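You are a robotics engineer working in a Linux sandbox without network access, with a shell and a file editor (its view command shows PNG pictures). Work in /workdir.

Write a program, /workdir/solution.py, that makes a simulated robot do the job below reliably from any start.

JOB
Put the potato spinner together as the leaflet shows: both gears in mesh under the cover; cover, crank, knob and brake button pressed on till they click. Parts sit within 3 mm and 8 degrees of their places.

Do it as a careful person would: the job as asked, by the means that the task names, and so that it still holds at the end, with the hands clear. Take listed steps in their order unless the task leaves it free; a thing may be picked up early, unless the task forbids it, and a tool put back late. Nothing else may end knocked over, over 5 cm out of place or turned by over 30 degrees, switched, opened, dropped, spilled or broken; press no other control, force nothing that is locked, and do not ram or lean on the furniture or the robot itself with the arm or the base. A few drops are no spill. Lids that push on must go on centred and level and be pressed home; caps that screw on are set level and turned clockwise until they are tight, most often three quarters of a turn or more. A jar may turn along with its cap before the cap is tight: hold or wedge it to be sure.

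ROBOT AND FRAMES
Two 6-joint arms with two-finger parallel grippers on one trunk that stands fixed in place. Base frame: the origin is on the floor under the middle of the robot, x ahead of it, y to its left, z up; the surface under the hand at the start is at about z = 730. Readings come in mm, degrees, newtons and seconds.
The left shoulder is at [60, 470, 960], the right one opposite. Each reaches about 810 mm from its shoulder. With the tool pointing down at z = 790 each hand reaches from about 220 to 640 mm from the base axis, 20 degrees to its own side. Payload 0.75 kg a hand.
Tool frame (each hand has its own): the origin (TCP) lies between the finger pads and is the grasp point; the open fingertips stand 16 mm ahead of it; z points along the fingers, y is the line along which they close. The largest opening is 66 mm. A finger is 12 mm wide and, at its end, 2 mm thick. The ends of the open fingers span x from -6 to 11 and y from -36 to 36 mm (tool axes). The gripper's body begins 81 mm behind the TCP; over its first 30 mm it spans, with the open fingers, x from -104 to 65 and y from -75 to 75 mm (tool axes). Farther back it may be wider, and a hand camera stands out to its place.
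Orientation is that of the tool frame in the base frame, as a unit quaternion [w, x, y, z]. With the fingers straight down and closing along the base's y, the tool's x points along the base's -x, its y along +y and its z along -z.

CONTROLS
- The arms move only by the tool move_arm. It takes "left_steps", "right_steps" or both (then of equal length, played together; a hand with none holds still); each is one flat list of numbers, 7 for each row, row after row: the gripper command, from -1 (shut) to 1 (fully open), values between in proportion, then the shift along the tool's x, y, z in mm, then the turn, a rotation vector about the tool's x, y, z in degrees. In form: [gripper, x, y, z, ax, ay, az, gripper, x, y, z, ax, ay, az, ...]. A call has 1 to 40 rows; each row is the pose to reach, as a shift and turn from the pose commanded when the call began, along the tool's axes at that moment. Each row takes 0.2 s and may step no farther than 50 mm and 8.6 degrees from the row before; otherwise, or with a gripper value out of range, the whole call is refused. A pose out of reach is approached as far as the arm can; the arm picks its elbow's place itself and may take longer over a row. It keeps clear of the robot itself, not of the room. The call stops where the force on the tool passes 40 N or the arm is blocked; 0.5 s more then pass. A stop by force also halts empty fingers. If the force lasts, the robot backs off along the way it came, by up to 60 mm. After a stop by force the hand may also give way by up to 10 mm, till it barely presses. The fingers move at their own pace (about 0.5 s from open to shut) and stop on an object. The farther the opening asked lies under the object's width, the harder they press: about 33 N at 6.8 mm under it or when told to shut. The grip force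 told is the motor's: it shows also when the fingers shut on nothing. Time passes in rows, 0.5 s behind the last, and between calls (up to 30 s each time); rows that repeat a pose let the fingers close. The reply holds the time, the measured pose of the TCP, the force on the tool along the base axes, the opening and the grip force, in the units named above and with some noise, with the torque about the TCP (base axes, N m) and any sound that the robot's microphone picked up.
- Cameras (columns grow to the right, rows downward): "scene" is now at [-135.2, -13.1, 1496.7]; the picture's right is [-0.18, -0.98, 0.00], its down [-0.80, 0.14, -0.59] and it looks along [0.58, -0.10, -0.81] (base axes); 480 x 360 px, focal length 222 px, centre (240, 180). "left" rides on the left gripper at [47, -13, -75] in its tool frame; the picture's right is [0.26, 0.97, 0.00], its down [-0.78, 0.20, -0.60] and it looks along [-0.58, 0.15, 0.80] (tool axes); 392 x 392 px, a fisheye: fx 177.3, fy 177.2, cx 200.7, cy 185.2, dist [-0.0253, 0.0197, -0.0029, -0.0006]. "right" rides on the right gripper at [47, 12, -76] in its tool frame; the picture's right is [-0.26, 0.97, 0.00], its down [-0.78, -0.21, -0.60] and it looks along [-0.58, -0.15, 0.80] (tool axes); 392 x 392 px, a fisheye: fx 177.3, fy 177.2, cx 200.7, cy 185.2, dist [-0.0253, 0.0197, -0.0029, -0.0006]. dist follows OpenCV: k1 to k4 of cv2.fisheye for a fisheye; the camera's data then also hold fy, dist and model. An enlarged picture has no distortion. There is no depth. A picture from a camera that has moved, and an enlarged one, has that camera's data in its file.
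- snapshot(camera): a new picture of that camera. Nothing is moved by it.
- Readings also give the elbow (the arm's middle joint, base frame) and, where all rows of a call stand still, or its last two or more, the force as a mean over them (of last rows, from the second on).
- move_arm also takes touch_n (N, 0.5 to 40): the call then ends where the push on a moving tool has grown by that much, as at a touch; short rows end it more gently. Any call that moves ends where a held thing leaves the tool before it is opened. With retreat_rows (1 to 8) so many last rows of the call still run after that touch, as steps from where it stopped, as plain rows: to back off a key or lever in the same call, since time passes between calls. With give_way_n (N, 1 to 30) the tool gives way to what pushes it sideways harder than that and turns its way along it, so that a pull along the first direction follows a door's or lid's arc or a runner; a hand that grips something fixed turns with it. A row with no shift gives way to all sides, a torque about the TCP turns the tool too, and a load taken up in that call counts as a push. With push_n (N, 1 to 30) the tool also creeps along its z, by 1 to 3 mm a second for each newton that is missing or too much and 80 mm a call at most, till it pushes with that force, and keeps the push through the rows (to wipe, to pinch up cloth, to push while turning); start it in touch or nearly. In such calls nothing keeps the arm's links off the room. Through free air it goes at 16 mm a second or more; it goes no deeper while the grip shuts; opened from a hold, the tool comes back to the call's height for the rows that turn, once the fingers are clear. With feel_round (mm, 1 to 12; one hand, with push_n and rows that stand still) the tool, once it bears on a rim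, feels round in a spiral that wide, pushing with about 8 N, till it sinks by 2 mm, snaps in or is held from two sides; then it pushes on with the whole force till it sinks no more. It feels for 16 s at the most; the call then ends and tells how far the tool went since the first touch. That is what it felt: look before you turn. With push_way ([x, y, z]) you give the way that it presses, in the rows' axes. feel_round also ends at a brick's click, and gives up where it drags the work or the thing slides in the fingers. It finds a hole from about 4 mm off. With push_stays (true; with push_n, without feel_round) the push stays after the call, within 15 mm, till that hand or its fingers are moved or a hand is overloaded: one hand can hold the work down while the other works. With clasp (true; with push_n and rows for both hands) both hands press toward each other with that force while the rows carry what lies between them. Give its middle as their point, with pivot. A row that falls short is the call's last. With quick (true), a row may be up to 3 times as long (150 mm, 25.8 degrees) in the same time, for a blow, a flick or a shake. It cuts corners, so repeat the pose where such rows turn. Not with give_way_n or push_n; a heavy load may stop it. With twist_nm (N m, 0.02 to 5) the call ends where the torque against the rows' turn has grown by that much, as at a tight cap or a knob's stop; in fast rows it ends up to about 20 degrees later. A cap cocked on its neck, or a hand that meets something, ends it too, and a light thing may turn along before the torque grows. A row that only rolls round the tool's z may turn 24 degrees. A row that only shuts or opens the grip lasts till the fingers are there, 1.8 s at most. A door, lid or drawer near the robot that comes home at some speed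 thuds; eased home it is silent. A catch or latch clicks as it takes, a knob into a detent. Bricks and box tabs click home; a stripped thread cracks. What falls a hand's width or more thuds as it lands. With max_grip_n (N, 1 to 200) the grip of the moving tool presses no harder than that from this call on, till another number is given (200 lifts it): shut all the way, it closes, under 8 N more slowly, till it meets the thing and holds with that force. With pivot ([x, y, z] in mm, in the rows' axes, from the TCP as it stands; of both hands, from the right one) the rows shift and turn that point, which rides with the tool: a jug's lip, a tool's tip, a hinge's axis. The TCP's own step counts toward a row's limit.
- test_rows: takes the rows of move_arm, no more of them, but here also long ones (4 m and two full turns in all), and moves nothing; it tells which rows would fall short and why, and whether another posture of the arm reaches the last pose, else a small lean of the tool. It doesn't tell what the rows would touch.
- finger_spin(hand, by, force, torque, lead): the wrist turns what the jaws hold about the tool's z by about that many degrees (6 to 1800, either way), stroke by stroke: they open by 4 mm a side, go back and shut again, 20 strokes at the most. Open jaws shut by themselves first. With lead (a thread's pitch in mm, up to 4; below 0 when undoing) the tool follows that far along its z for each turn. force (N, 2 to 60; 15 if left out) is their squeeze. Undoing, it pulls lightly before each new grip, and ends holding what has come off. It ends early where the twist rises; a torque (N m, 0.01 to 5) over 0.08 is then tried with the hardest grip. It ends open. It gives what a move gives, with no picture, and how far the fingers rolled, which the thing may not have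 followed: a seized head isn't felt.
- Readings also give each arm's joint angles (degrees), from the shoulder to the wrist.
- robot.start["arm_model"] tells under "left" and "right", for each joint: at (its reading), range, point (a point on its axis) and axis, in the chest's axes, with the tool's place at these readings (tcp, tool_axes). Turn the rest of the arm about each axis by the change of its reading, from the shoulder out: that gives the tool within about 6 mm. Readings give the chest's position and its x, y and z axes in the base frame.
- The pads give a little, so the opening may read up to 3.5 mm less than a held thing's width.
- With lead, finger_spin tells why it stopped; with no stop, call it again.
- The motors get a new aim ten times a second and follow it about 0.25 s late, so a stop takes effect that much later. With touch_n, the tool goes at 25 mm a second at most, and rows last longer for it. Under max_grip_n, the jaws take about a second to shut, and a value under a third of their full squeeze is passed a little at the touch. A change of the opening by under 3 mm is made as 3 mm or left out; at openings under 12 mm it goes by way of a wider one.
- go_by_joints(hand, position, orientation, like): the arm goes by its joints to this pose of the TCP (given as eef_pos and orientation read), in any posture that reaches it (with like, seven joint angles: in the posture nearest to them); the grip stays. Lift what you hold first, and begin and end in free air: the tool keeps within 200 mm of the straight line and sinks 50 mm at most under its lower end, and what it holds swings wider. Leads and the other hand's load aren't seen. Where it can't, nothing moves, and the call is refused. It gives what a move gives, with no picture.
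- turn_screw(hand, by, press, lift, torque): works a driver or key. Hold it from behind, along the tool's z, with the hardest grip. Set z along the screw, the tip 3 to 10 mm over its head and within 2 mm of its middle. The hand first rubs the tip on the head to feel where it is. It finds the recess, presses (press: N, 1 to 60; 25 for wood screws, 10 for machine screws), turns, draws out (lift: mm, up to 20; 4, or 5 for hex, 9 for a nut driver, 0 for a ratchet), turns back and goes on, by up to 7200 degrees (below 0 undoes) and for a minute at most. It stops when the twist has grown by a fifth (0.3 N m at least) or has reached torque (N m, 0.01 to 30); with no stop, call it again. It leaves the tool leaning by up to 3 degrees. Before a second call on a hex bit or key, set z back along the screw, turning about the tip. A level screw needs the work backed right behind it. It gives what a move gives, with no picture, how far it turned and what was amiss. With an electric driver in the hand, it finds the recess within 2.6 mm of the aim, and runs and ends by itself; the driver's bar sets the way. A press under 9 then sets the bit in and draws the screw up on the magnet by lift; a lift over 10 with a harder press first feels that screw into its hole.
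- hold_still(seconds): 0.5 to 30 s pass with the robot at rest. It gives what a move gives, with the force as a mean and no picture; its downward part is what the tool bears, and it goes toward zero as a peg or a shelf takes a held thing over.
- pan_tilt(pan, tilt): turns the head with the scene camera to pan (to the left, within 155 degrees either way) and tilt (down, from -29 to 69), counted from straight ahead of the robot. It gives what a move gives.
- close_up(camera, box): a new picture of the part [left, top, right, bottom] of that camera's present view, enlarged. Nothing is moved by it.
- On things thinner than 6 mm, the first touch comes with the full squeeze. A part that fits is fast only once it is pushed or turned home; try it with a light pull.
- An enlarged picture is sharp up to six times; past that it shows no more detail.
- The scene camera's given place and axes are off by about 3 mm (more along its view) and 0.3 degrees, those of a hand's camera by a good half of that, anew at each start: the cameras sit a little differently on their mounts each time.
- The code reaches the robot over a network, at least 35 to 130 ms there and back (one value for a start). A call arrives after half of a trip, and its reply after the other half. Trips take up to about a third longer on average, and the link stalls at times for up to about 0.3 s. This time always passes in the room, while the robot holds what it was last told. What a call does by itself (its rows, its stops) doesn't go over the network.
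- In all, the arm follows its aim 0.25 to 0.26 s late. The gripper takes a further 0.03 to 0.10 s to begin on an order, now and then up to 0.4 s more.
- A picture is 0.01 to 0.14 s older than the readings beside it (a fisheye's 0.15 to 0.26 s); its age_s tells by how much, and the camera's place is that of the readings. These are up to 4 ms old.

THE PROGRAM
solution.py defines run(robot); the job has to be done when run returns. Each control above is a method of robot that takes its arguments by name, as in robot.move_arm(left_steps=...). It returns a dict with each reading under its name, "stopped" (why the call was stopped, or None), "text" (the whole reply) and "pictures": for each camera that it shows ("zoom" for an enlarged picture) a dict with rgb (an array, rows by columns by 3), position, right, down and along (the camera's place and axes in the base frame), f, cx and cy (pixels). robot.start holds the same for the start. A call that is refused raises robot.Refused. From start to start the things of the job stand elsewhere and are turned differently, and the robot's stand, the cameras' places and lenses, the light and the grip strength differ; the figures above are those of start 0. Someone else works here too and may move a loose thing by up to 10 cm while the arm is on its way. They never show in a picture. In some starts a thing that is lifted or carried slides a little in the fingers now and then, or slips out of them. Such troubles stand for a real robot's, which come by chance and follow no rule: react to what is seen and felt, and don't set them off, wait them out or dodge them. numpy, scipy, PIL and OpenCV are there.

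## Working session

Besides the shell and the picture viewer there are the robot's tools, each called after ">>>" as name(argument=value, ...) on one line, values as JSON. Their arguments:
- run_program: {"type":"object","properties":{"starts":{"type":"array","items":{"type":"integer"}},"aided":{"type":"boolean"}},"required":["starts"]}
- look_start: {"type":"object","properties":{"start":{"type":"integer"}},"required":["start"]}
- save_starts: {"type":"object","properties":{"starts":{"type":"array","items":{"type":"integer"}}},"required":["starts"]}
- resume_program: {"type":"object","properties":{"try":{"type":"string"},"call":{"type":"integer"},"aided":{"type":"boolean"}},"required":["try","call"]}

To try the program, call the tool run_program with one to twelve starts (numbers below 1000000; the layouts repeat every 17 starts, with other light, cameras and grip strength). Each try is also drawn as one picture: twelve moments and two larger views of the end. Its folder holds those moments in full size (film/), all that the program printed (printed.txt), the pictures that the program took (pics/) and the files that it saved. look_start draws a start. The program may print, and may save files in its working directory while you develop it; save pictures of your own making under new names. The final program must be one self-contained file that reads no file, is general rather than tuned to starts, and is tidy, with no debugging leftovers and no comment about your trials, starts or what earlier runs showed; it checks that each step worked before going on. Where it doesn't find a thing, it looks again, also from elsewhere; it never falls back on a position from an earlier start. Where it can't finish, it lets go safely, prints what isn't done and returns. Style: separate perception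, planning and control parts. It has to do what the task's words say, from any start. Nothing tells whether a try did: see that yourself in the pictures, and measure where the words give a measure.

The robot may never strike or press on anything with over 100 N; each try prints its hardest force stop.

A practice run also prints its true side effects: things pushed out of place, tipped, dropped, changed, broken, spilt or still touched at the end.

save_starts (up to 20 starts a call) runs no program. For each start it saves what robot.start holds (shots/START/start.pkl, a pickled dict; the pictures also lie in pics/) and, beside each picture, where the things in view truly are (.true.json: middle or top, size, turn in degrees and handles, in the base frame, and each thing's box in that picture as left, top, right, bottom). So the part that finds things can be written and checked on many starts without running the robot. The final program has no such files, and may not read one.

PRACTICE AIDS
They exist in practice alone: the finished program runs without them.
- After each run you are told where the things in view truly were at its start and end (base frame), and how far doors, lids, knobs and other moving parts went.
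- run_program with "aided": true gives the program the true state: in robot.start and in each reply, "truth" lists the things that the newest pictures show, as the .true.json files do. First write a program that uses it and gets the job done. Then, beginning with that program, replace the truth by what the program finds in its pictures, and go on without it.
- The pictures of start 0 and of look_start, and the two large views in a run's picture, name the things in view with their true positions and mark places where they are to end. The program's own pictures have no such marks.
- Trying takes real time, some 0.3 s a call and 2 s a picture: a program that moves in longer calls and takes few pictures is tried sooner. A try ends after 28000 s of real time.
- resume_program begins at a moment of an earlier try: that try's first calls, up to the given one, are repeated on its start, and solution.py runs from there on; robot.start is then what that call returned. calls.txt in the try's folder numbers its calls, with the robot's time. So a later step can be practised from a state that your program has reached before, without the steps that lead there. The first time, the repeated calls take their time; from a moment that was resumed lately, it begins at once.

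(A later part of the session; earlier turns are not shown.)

```bash
cd /workdir && ls -la . src dev runs && wc -l src/* dev/*.py
```

```text
.:
total 40
drwxr-xr-x  8 agent agent 4096 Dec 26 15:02 .
drwxr-xr-x 22 root  root  4096 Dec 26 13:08 ..
drwxr-xr-x  3 agent agent 4096 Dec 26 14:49 dev
drwxr-xr-x  2 agent agent 4096 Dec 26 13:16 pics
drwxr-xr-x 23 agent agent 4096 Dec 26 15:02 runs
drwxr-xr-x 19 agent agent 4096 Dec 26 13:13 shots
-rw-r--r--  1 agent agent  508 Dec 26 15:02 solution.py
drwxr-xr-x  3 agent agent 4096 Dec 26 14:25 src
drwxr-xr-x  3 agent agent 4096 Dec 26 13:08 start0

dev:
total 26236
drwxr-xr-x 3 agent agent     4096 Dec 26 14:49 .
drwxr-xr-x 8 agent agent     4096 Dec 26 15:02 ..
-rw-r--r-- 1 agent agent     2175 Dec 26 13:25 PP.pkl
drwxr-xr-x 2 agent agent     4096 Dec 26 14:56 __pycache__
-rw-r--r-- 1 agent agent 13872447 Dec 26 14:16 bv.pkl
-rw-r--r-- 1 agent agent  4558739 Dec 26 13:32 cal.pkl
-rw-r--r-- 1 agent agent     1238 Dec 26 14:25 dbg.py
-rw-r--r-- 1 agent agent     2009 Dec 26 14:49 ex.py
-rw-r--r-- 1 agent agent     3829 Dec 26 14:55 hooks.py
-rw-r--r-- 1 agent agent  8307618 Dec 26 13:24 init1.pkl
-rw-r--r-- 1 agent agent     4010 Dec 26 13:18 lib0.py
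-rw-r--r-- 1 agent agent     1840 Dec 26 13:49 maps.py
-rw-r--r-- 1 agent agent     2950 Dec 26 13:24 models0.py
-rw-r--r-- 1 agent agent     1359 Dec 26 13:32 models1.py
-rw-r--r-- 1 agent agent     1618 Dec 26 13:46 models2.py
-rw-r--r-- 1 agent agent     2363 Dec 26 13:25 pfit.py
-rw-r--r-- 1 agent agent      796 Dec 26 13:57 rec.py
-rw-r--r-- 1 agent agent      536 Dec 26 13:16 sheet.py
-rw-r--r-- 1 agent agent     1264 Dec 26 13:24 t1.py
-rw-r--r-- 1 agent agent      695 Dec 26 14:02 t10.py
-rw-r--r-- 1 agent agent      869 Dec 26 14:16 t11.py
-rw-r--r-- 1 agent agent     1263 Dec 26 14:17 t12.py
-rw-r--r-- 1 agent agent      956 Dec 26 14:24 t13.py
-rw-r--r-- 1 agent agent     1008 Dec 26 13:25 t2.py
-rw-r--r-- 1 agent agent     1800 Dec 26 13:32 t3.py
-rw-r--r-- 1 agent agent     1962 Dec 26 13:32 t4.py
-rw-r--r-- 1 agent agent      679 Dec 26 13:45 t5.py
-rw-r--r-- 1 agent agent      830 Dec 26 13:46 t6.py
-rw-r--r-- 1 agent agent     2201 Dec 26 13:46 t7.py
-rw-r--r-- 1 agent agent     1214 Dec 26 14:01 t8.py
-rw-r--r-- 1 agent agent      971 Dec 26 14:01 t9.py
-rw-r--r-- 1 agent agent      440 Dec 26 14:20 vs.py
-rw-r--r-- 1 agent agent      612 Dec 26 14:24 world.py

runs:
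total 92
drwxr-xr-x 23 agent agent 4096 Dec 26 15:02 .
drwxr-xr-x  8 agent agent 4096 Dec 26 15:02 ..
drwxr-xr-x  3 agent agent 4096 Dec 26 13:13 002_start1
drwxr-xr-x  4 agent agent 4096 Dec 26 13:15 003_start1
drwxr-xr-x  4 agent agent 4096 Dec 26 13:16 004_start1
drwxr-xr-x  4 agent agent 4096 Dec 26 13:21 005_start0
drwxr-xr-x  4 agent agent 4096 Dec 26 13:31 006_start0
drwxr-xr-x  4 agent agent 4096 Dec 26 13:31 006_start13
drwxr-xr-x  4 agent agent 4096 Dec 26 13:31 006_start6
drwxr-xr-x  4 agent agent 4096 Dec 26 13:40 007_start0
drwxr-xr-x  4 agent agent 4096 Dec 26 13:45 008_start0
drwxr-xr-x  4 agent agent 4096 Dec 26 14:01 009_start0
drwxr-xr-x  4 agent agent 4096 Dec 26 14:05 010_start0
drwxr-xr-x  4 agent agent 4096 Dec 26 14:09 011_start0
drwxr-xr-x  4 agent agent 4096 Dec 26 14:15 012_start0
drwxr-xr-x  4 agent agent 4096 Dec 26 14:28 013_start0
drwxr-xr-x  4 agent agent 4096 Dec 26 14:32 014_start0
drwxr-xr-x  4 agent agent 4096 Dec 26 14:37 015_start0
drwxr-xr-x  4 agent agent 4096 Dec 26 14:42 016_start0
drwxr-xr-x  4 agent agent 4096 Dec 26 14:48 017_start0
drwxr-xr-x  4 agent agent 4096 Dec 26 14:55 018_start0
drwxr-xr-x  4 agent agent 4096 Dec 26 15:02 019_start0
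drwxr-xr-x  4 agent agent 4096 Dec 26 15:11 020_start0

src:
total 88
drwxr-xr-x 3 agent agent  4096 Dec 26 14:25 .
drwxr-xr-x 8 agent agent  4096 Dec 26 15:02 ..
drwxr-xr-x 2 agent agent  4096 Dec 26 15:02 __pycache__
-rw-r--r-- 1 agent agent  2158 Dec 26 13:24 a_geometry.py
-rw-r--r-- 1 agent agent  6009 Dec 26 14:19 b_shapes.py
-rw-r--r-- 1 agent agent 10291 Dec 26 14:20 c_fit.py
-rw-r--r-- 1 agent agent  6993 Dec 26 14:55 d_parts.py
-rw-r--r-- 1 agent agent  3498 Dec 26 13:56 e_linkage.py
-rw-r--r-- 1 agent agent  5142 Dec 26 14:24 f_space.py
-rw-r--r-- 1 agent agent  6264 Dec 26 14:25 g_sight.py
-rw-r--r-- 1 agent agent  6216 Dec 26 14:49 h_arm.py
-rw-r--r-- 1 agent agent  4895 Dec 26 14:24 i_plan.py
-rw-r--r-- 1 agent agent  6378 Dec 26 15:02 j_hand.py
      0 src/__pycache__
     81 src/a_geometry.py
    114 src/b_shapes.py
    202 src/c_fit.py
    110 src/d_parts.py
     63 src/e_linkage.py
     97 src/f_space.py
    131 src/g_sight.py
    124 src/h_arm.py
     89 src/i_plan.py
    141 src/j_hand.py
     23 dev/dbg.py
     38 dev/ex.py
     68 dev/hooks.py
     79 dev/lib0.py
     27 dev/maps.py
     40 dev/models0.py
     24 dev/models1.py
     23 dev/models2.py
     44 dev/pfit.py
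     21 dev/rec.py
     12 dev/sheet.py
     30 dev/t1.py
     12 dev/t10.py
     17 dev/t11.py
     18 dev/t12.py
     19 dev/t13.py
     17 dev/t2.py
     32 dev/t3.py
     35 dev/t4.py
     14 dev/t5.py
     13 dev/t6.py
     32 dev/t7.py
     18 dev/t8.py
     16 dev/t9.py
      8 dev/vs.py
     10 dev/world.py
   1842 totalwc: src/__pycache__: Is a directory
```

```bash
cd /workdir && cat src/a_geometry.py src/b_shapes.py src/c_fit.py
```

```text
import cv2
import numpy as np
from scipy.spatial.transform import Rotation

# ============================================================================
# Geometry. Poses are 4 x 4 matrices; lengths are in mm and angles in degrees.
# ============================================================================

UP = np.array([0.0, 0.0, 1.0])


def rotation(vector):
    return cv2.Rodrigues(np.radians(np.asarray(vector, float)))[0]


def rotation_vector(matrix):
    return np.degrees(Rotation.from_matrix(matrix[:3, :3]).as_rotvec())


def pose(position=(0, 0, 0), axes=None):
    result = np.eye(4)
    result[:3, 3] = position
    if axes is not None:
        result[:3, :3] = axes
    return result


def turn(x=0.0, y=0.0, z=0.0):
    return pose(axes=rotation([x, y, z]))


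def shift(x=0.0, y=0.0, z=0.0):
    return pose([x, y, z])


def inverse(frame):
    return pose(-frame[:3, :3].T @ frame[:3, 3], frame[:3, :3].T)


def apply(frame, points):
    return np.asarray(points, float) @ frame[:3, :3].T + frame[:3, 3]


def unit(vectors):
    vectors = np.asarray(vectors, float)
    return vectors / (np.linalg.norm(vectors, axis=-1, keepdims=True) + 1e-12)


def length(vector):
    return float(np.linalg.norm(vector))


def wrap(angle, period=360.0):
    return (angle + period / 2) % period - period / 2


def heading(vector):
    return float(np.degrees(np.arctan2(vector[1], vector[0])))


def angle_between(a, b):
    return float(np.degrees(np.arccos(np.clip(unit(a) @ unit(b), -1, 1))))


def nudged(frame, step):
    """The frame shifted and turned about its own origin, along its parent's axes."""
    return pose(frame[:3, 3] + step[:3], rotation(step[3:]) @ frame[:3, :3])


def difference(goal, frame):
    """The step by which `nudged` takes the frame to the goal."""
    return np.r_[goal[:3, 3] - frame[:3, 3], rotation_vector(goal[:3, :3] @ frame[:3, :3].T)]


def tipped(source, goal):
    """The least rotation that takes one direction to another."""
    return rotation(unit(np.cross(source, goal)) * angle_between(source, goal))


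def levelled(frame):
    return pose(frame[:3, 3], tipped(frame[:3, 2], UP) @ frame[:3, :3])
from a_geometry import *
# ============================================================================
# Perception: shapes
# ============================================================================


class Shape:
    """A solid made of lofts (stacks of rings), which knows its visible contours."""

    def __init__(self, *lofts):
        self.lofts = lofts
        columns = zip(*(self._facets(np.asarray(rings, float)) for rings in lofts))
        self.start, self.end, self.face_a, self.face_b, self.triangles = map(np.concatenate, columns)
        self.crease = np.sum(self.face_a * self.face_b, axis=1) < np.cos(np.radians(22))
        self.points = np.concatenate([np.reshape(rings, (-1, 3)) for rings in lofts])
        self.middle = (self.points.min(axis=0) + self.points.max(axis=0)) / 2
        self.radius = np.linalg.norm(self.points - self.middle, axis=1).max()

    @staticmethod
    def _facets(rings):
        ahead = np.roll(rings, -1, axis=1)
        normals = unit(np.cross(ahead[1:] - rings[:-1], rings[1:] - ahead[:-1]))
        none = np.zeros_like(normals[:1])
        start, end, face_a, face_b = (np.concatenate(pair).reshape(-1, 3) for pair in (
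            (rings, rings[:-1]), (ahead, rings[1:]),
            (none, normals, normals), (normals, none, np.roll(normals, 1, axis=1))))
        real = np.linalg.norm(end - start, axis=1) > 1e-6
        triangles = np.concatenate([np.stack([rings[:-1], ahead[:-1], ahead[1:]], axis=2),
                                    np.stack([rings[:-1], ahead[1:], rings[1:]], axis=2)]).reshape(-1, 3, 3)
        area = np.linalg.norm(np.cross(triangles[:, 1] - triangles[:, 0], triangles[:, 2] - triangles[:, 0]), axis=1)
        return start[real], end[real], face_a[real], face_b[real], triangles[area > 1e-6]

    def contour(self, eye, spacing):
        """Points about `spacing` radians apart, as seen from the eye, on creases and outlines; and their tangents."""
        front_a = np.sum(self.face_a * (eye - self.start), axis=1) > 0
        front_b = np.sum(self.face_b * (eye - self.start), axis=1) > 0
        edges = np.flatnonzero((front_a != front_b) | (self.crease & (front_a | front_b)))
        start, end = self.start[edges], self.end[edges]
        spans = np.linalg.norm(unit(end - eye) - unit(start - eye), axis=1)
        ends = np.cumsum(spans)
        marks = np.arange(spacing / 2, ends[-1], spacing)
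        index = np.searchsorted(ends, marks)
        share = 1 - (ends[index] - marks) / spans[index]
        self.last = edges[index], share
        return start[index] + (end - start)[index] * share[:, None], unit(end - start)[index]

    def hides(self, eye, points, slack=0.4):
        """Which points lie behind the solid as seen from the eye, all in the solid's own frame."""
        rays, hidden = unit(points - eye), np.zeros(len(points), bool)
        if not np.any(np.linalg.norm(np.cross(rays, self.middle - eye), axis=1) < self.radius):
            return hidden
        corners = self.triangles - eye
        normals = np.cross(corners[:, 1] - corners[:, 0], corners[:, 2] - corners[:, 0])
        depth = np.sum(normals * corners[:, 0], axis=1)
        corners, normals, depth = corners[depth < 0], normals[depth < 0], depth[depth < 0]
        inside = np.ones((len(points), len(corners)), bool)
        for k in range(3):
            inside &= rays @ unit(np.cross(corners[:, k], corners[:, k - 2])).T < 1e-9
        ray, facet = np.nonzero(inside)
        reach = depth[facet] / np.minimum(np.sum(rays[ray] * normals[facet], axis=1), -1e-12)
        hidden[ray[reach < np.linalg.norm(points - eye, axis=1)[ray] - slack]] = True
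        return hidden

    def skin(self, spacing):
        """Points about so far apart all over the surface."""
        a, b, c = np.moveaxis(self.triangles, 1, 0)
        areas = np.cumsum(np.linalg.norm(np.cross(b - a, c - a), axis=1) / 2)
        index = np.searchsorted(areas, np.arange(0, areas[-1], spacing ** 2 / 4))
        u, v = np.random.default_rng(0).random((2, len(index), 1))
        u, v = np.where(u + v > 1, 1 - u, u), np.where(u + v > 1, 1 - v, v)
        points = np.r_[self.points, a[index] + u * (b - a)[index] + v * (c - a)[index]]
        return points[np.unique(np.round(points / spacing), axis=0, return_index=True)[1]]


def circle(radius, sides=32):
    angles = np.arange(sides) * 2 * np.pi / sides
    return radius * np.c_[np.cos(angles), np.sin(angles)]


def square(half_width, sides=32):
    ring = circle(1.0, sides)
    return half_width * ring / np.abs(ring).max(axis=1, keepdims=True)


def oblong(half_x, half_y):
    return np.array([[1, 1], [-1, 1], [-1, -1], [1, -1]]) * [half_x, half_y]


def loft(*levels, at=(0, 0)):
    """Rings from (outline, height) pairs, which run from the bottom outward, up and inward."""
    return np.array([np.c_[outline + at, np.full(len(outline), z)] for outline, z in levels])


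def lathe(*profile, at=(0, 0), sides=32):
    return loft(*[(circle(radius, sides), z) for radius, z in profile], at=at)


def prism(outline, bottom, top, at=(0, 0)):
    return loft((outline * 0, bottom), (outline, bottom), (outline, top), (outline * 0, top), at=at)


def gear_outline(teeth, flank, phase=0.0):
    """`flank` lists the radius and the half width of a tooth from its root to its tip."""
    radius, half_width = np.array(flank, float).T
    half = np.arcsin(half_width / radius)
    angles = (np.r_[-half, half[::-1]] + np.arange(teeth)[:, None] * 2 * np.pi / teeth).ravel() + np.radians(phase)
    return np.tile(np.r_[radius, radius[::-1]], teeth)[:, None] * np.c_[np.cos(angles), np.sin(angles)]


def pear_outline(large, small, span, sides=20):
    """Round a large circle at the origin and a small one `span` along -x."""
    tangent = np.pi / 2 + np.arcsin((large - small) / span)
    a, b = np.linspace(-tangent, tangent, sides), np.linspace(tangent, 2 * np.pi - tangent, sides * 3 // 5)
    return np.r_[large * np.c_[np.cos(a), np.sin(a)], small * np.c_[np.cos(b), np.sin(b)] - [span, 0]]
from b_shapes import *
import copy
# ============================================================================
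# Perception: pictures, and fitting shapes to their edges
# ============================================================================


def tones_of(rgb):
    return cv2.GaussianBlur(np.sqrt(rgb.astype(np.float32) + 6) * 20, (0, 0), 0.7)


class View:
    """A picture with its camera's lens and pose."""

    def __init__(self, picture, frame=None):
        self.rgb = np.ascontiguousarray(picture["rgb"], np.uint8)
        self.focal = np.array([picture["f"], picture.get("fy", picture["f"])], float)
        self.centre = np.array([picture["cx"], picture["cy"]], float)
        self.distortion = picture.get("dist") if picture.get("model") == "fisheye" else None
        self.size = np.array(self.rgb.shape[1::-1])
        self.frame = camera_frame(picture) if frame is None else frame
        self.tones, self.maps, self.blockers = tones_of(self.rgb), None, []

    @property
    def eye(self):
        return self.frame[:3, 3]

    def scale_at(self, point):
        """Pixels for each mm."""
        return self.focal[0] / length(point - self.eye)

    def shrunk(self, factor):
        small = copy.copy(self)
        small.size = np.round(self.size * factor).astype(int)
        small.focal, small.centre = self.focal * small.size / self.size, self.centre * small.size / self.size
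        small.rgb = cv2.resize(self.rgb, tuple(small.size), interpolation=cv2.INTER_AREA)
        small.tones, small.maps = tones_of(small.rgb), None
        return small

    def _bend(self, angle):
        k = self.distortion
        return angle * (1 + angle ** 2 * (k[0] + angle ** 2 * (k[1] + angle ** 2 * (k[2] + angle ** 2 * k[3]))))

    def project(self, points):
        local = (np.asarray(points, float) - self.eye) @ self.frame[:3, :3]
        if self.distortion is None:
            flat = local[..., :2] / np.maximum(local[..., 2:], 1e-3)
        else:
            radius = np.linalg.norm(local[..., :2], axis=-1, keepdims=True) + 1e-9
            flat = local[..., :2] / radius * self._bend(np.minimum(np.arctan2(radius, local[..., 2:]), 1.5))
        return flat * self.focal + self.centre - PIXEL_CENTRE

    def rays(self, pixels):
        flat = (np.asarray(pixels, float) + PIXEL_CENTRE - self.centre) / self.focal
        if self.distortion is None:
            depth = np.ones_like(flat[..., :1])
        else:
            radius = np.linalg.norm(flat, axis=-1, keepdims=True) + 1e-9
            angle = radius.copy()
            for _ in range(6):
                angle += radius - self._bend(np.minimum(angle, 1.5))
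            flat, depth = flat / radius * np.sin(angle), np.cos(angle)
        return unit(np.concatenate([flat, depth], axis=-1)) @ self.frame[:3, :3].T

    def on_level(self, pixels, height):
        rays = self.rays(pixels)
        return self.eye + rays * (height - self.eye[2]) / np.minimum(rays[..., 2:], -1e-3)

    def shows(self, pixels, margin=3):
        inside = np.all((pixels > margin) & (pixels < self.size - 1 - margin), axis=-1)
        if self.distortion is not None:
            inside &= np.linalg.norm(pixels - self.centre, axis=-1) < self.focal[0] - margin
        return inside

    def sample(self, image, pixels):
        pixels = np.asarray(pixels, np.float32)
        return cv2.remap(image, pixels[..., 0], pixels[..., 1], cv2.INTER_LINEAR, borderMode=cv2.BORDER_REPLICATE)


PIXEL_CENTRE = 0.5


def camera_frame(picture):
    axes = np.column_stack([picture["right"], picture["down"], picture["along"]])
    return pose(picture["position"], Rotation.from_matrix(axes).as_matrix())


class Contour:
    """The visible contour of a shape at a pose, as points with their normals in a view."""

    def __init__(self, view, shape, frame, others=(), spacing=3.0, most=700):
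        eye = apply(inverse(frame), view.eye)
        points, tangents = shape.contour(eye, spacing / view.focal[0])
        keep = np.flatnonzero(view.shows(view.project(apply(frame, points))))
        keep = keep[::1 + len(keep) // (2 * most)]
        keep = keep[~shape.hides(eye, points[keep])]
        self.unhidden = len(keep)
        for other, place in [*others, *view.blockers]:
            into = inverse(place)
            keep = keep[~other.hides(apply(into, view.eye), apply(into @ frame, points[keep]))]
        self.keep = keep
        self.view, self.points = view, points[keep]
        self.pixels = view.project(apply(frame, self.points))
        self.along = unit(view.project(apply(frame, self.points + 0.05 * tangents[keep])) - self.pixels)
        self.normals = np.c_[self.along[:, 1], -self.along[:, 0]]

    def find_edges(self, reach, kept=4):
        """Looks along each normal for the strongest steps in colour."""
        offsets = np.arange(-reach - 1, reach + 1.01, 0.5)
        line = self.pixels[:, None] + offsets[None, :, None] * self.normals[:, None]
        profile = sum(self.view.sample(self.view.tones, line + side * self.along[:, None]) for side in (-1.2, 0, 1.2)) / 3
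        slope = np.linalg.norm(profile[:, 2:] - profile[:, :-2], axis=2)
        before, middle, after = slope[:, :-2], slope[:, 1:-1], slope[:, 2:]
        peaks = np.where((middle >= before) & (middle > after), middle, 0)
        best = np.argsort(-peaks, axis=1)[:, :kept]
        before, middle, after, peaks = (np.take_along_axis(a, best, 1) for a in (before, middle, after, peaks))
        self.offsets = offsets[2:-2][best] + 0.25 * (before - after) / np.minimum(before - 2 * middle + after, -1e-6)
        self.strength = peaks ** 3 / (peaks ** 3 + FAINT_EDGE ** 3) * np.sqrt(peaks / (peaks.max(1, keepdims=True) + 1e-6))

    def moved(self, frame):
        """How far the points lie along their normals when the shape is at another pose."""
        return np.sum((self.view.project(apply(frame, self.points)) - self.pixels) * self.normals, axis=1)

    def match(self, frame, sigma):
        """For each point, its distance from the edges near it and how surely they are its own."""
        misses = self.offsets - self.moved(frame)[:, None]
        odds = self.strength * np.exp(-0.5 * (misses / sigma) ** 2)
        total = odds.sum(axis=1)
        return (odds * misses).sum(axis=1) / (total + 1e-9), total / (total + 0.15)

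    def gradient(self, frame):
        base = self.moved(frame)
        return np.column_stack([(self.moved(nudged(frame, step)) - base) * 100 for step in np.eye(6) / 100])


FAINT_EDGE = 4.0


def leeway(across, along, tilt, spin, axis=UP):
    """The information matrix of a pose that is known to so many mm and degrees about an axis."""
    on_axis = np.outer(axis, axis)
    matrix = np.zeros((6, 6))
    matrix[:3, :3] = (np.eye(3) - on_axis) / across ** 2 + on_axis / along ** 2
    matrix[3:, 3:] = (np.eye(3) - on_axis) / tilt ** 2 + on_axis / spin ** 2
    return matrix


class Fit:
    """The pose of a shape that best explains the edges in some views, starting from a guess."""

    def __init__(self, views, shape, guess, prior, others=(), reach=8.0, expected=None):
        self.frame, self.score, self.count, self.information = guess, 0.0, 0, prior
        expected = guess if expected is None else expected
        stages = [reach / 2 ** k for k in range(4) if reach / 2 ** k > 3] + [3.0, 2.5]
        for stage in stages:
            contours = [Contour(view, shape, self.frame, others) for view in views]
            contours = [contour for contour in contours if len(contour.points) >= 8]
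            if not contours:
                self.score, self.count = 0.0, 0
                return
            for contour in contours:
                contour.find_edges(np.ceil(stage))
            gradient = np.concatenate([contour.gradient(self.frame) for contour in contours])
            for sigma in np.geomspace(stage / 2, stage / 4, 5):
                miss, trust = map(np.concatenate, zip(*(contour.match(self.frame, sigma) for contour in contours)))
                weight = trust / (sigma ** 2 * max(1.0, len(trust) / 40))
                self.information = prior + gradient.T @ (gradient * weight[:, None])
                step = np.linalg.solve(self.information,
                                       gradient.T @ (weight * miss) + prior @ difference(expected, self.frame))
                self.frame = nudged(self.frame, step)
        self.score, self.count, self.contours = float(trust.mean()), len(trust), contours
        self.rms = float(np.sqrt(np.sum(trust * miss ** 2) / (trust.sum() + 1e-9)))


def edge_maps(view, directions=8):
    """For each direction of the normal, how surely each pixel lies on or next to such an edge."""
    if view.maps is None:
        dx, dy = (cv2.Sobel(view.tones, cv2.CV_32F, *order, scale=1 / 8) for order in ((1, 0), (0, 1)))
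        view.maps = []
        for angle in np.arange(directions) * np.pi / directions:
            across = np.linalg.norm(dx * np.cos(angle) + dy * np.sin(angle), axis=2)
            along = np.linalg.norm(dy * np.cos(angle) - dx * np.sin(angle), axis=2)
            slope = np.maximum(across - 1.5 * along, 0)
            sure = slope ** 2 / (slope ** 2 + FAINT_EDGE ** 2)
            view.maps.append(cv2.GaussianBlur(sure, (0, 0), 1.2) - 0.7 * cv2.GaussianBlur(sure, (0, 0), 6))
        view.maps = np.array(view.maps, np.float32)
    return view.maps


def slide(view, shape, frame, radius, others=(), spacing=4.0):
    """Slides the shape's contour over the picture. Returns the best score and the pixel shift that gives it."""
    contour = Contour(view, shape, frame, others, spacing, most=200)
    if len(contour.points) < 8:
        return 0.0, np.zeros(2)
    maps, radius = edge_maps(view), int(radius)
    padded = np.pad(maps, ((0, 0), (radius, radius), (radius, radius)))
    kinds = np.round(np.arctan2(contour.normals[:, 1], contour.normals[:, 0]) / np.pi * len(maps)).astype(int) % len(maps)
    total = np.zeros((2 * radius + 1, 2 * radius + 1), np.float32)
    for kind, (column, row) in zip(kinds, np.round(contour.pixels).astype(int)):
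        total += padded[kind, row:row + 2 * radius + 1, column:column + 2 * radius + 1]
    row, column = np.unravel_index(total.argmax(), total.shape)
    return float(total.max() / len(kinds)), np.array([column - radius, row - radius], float)
```

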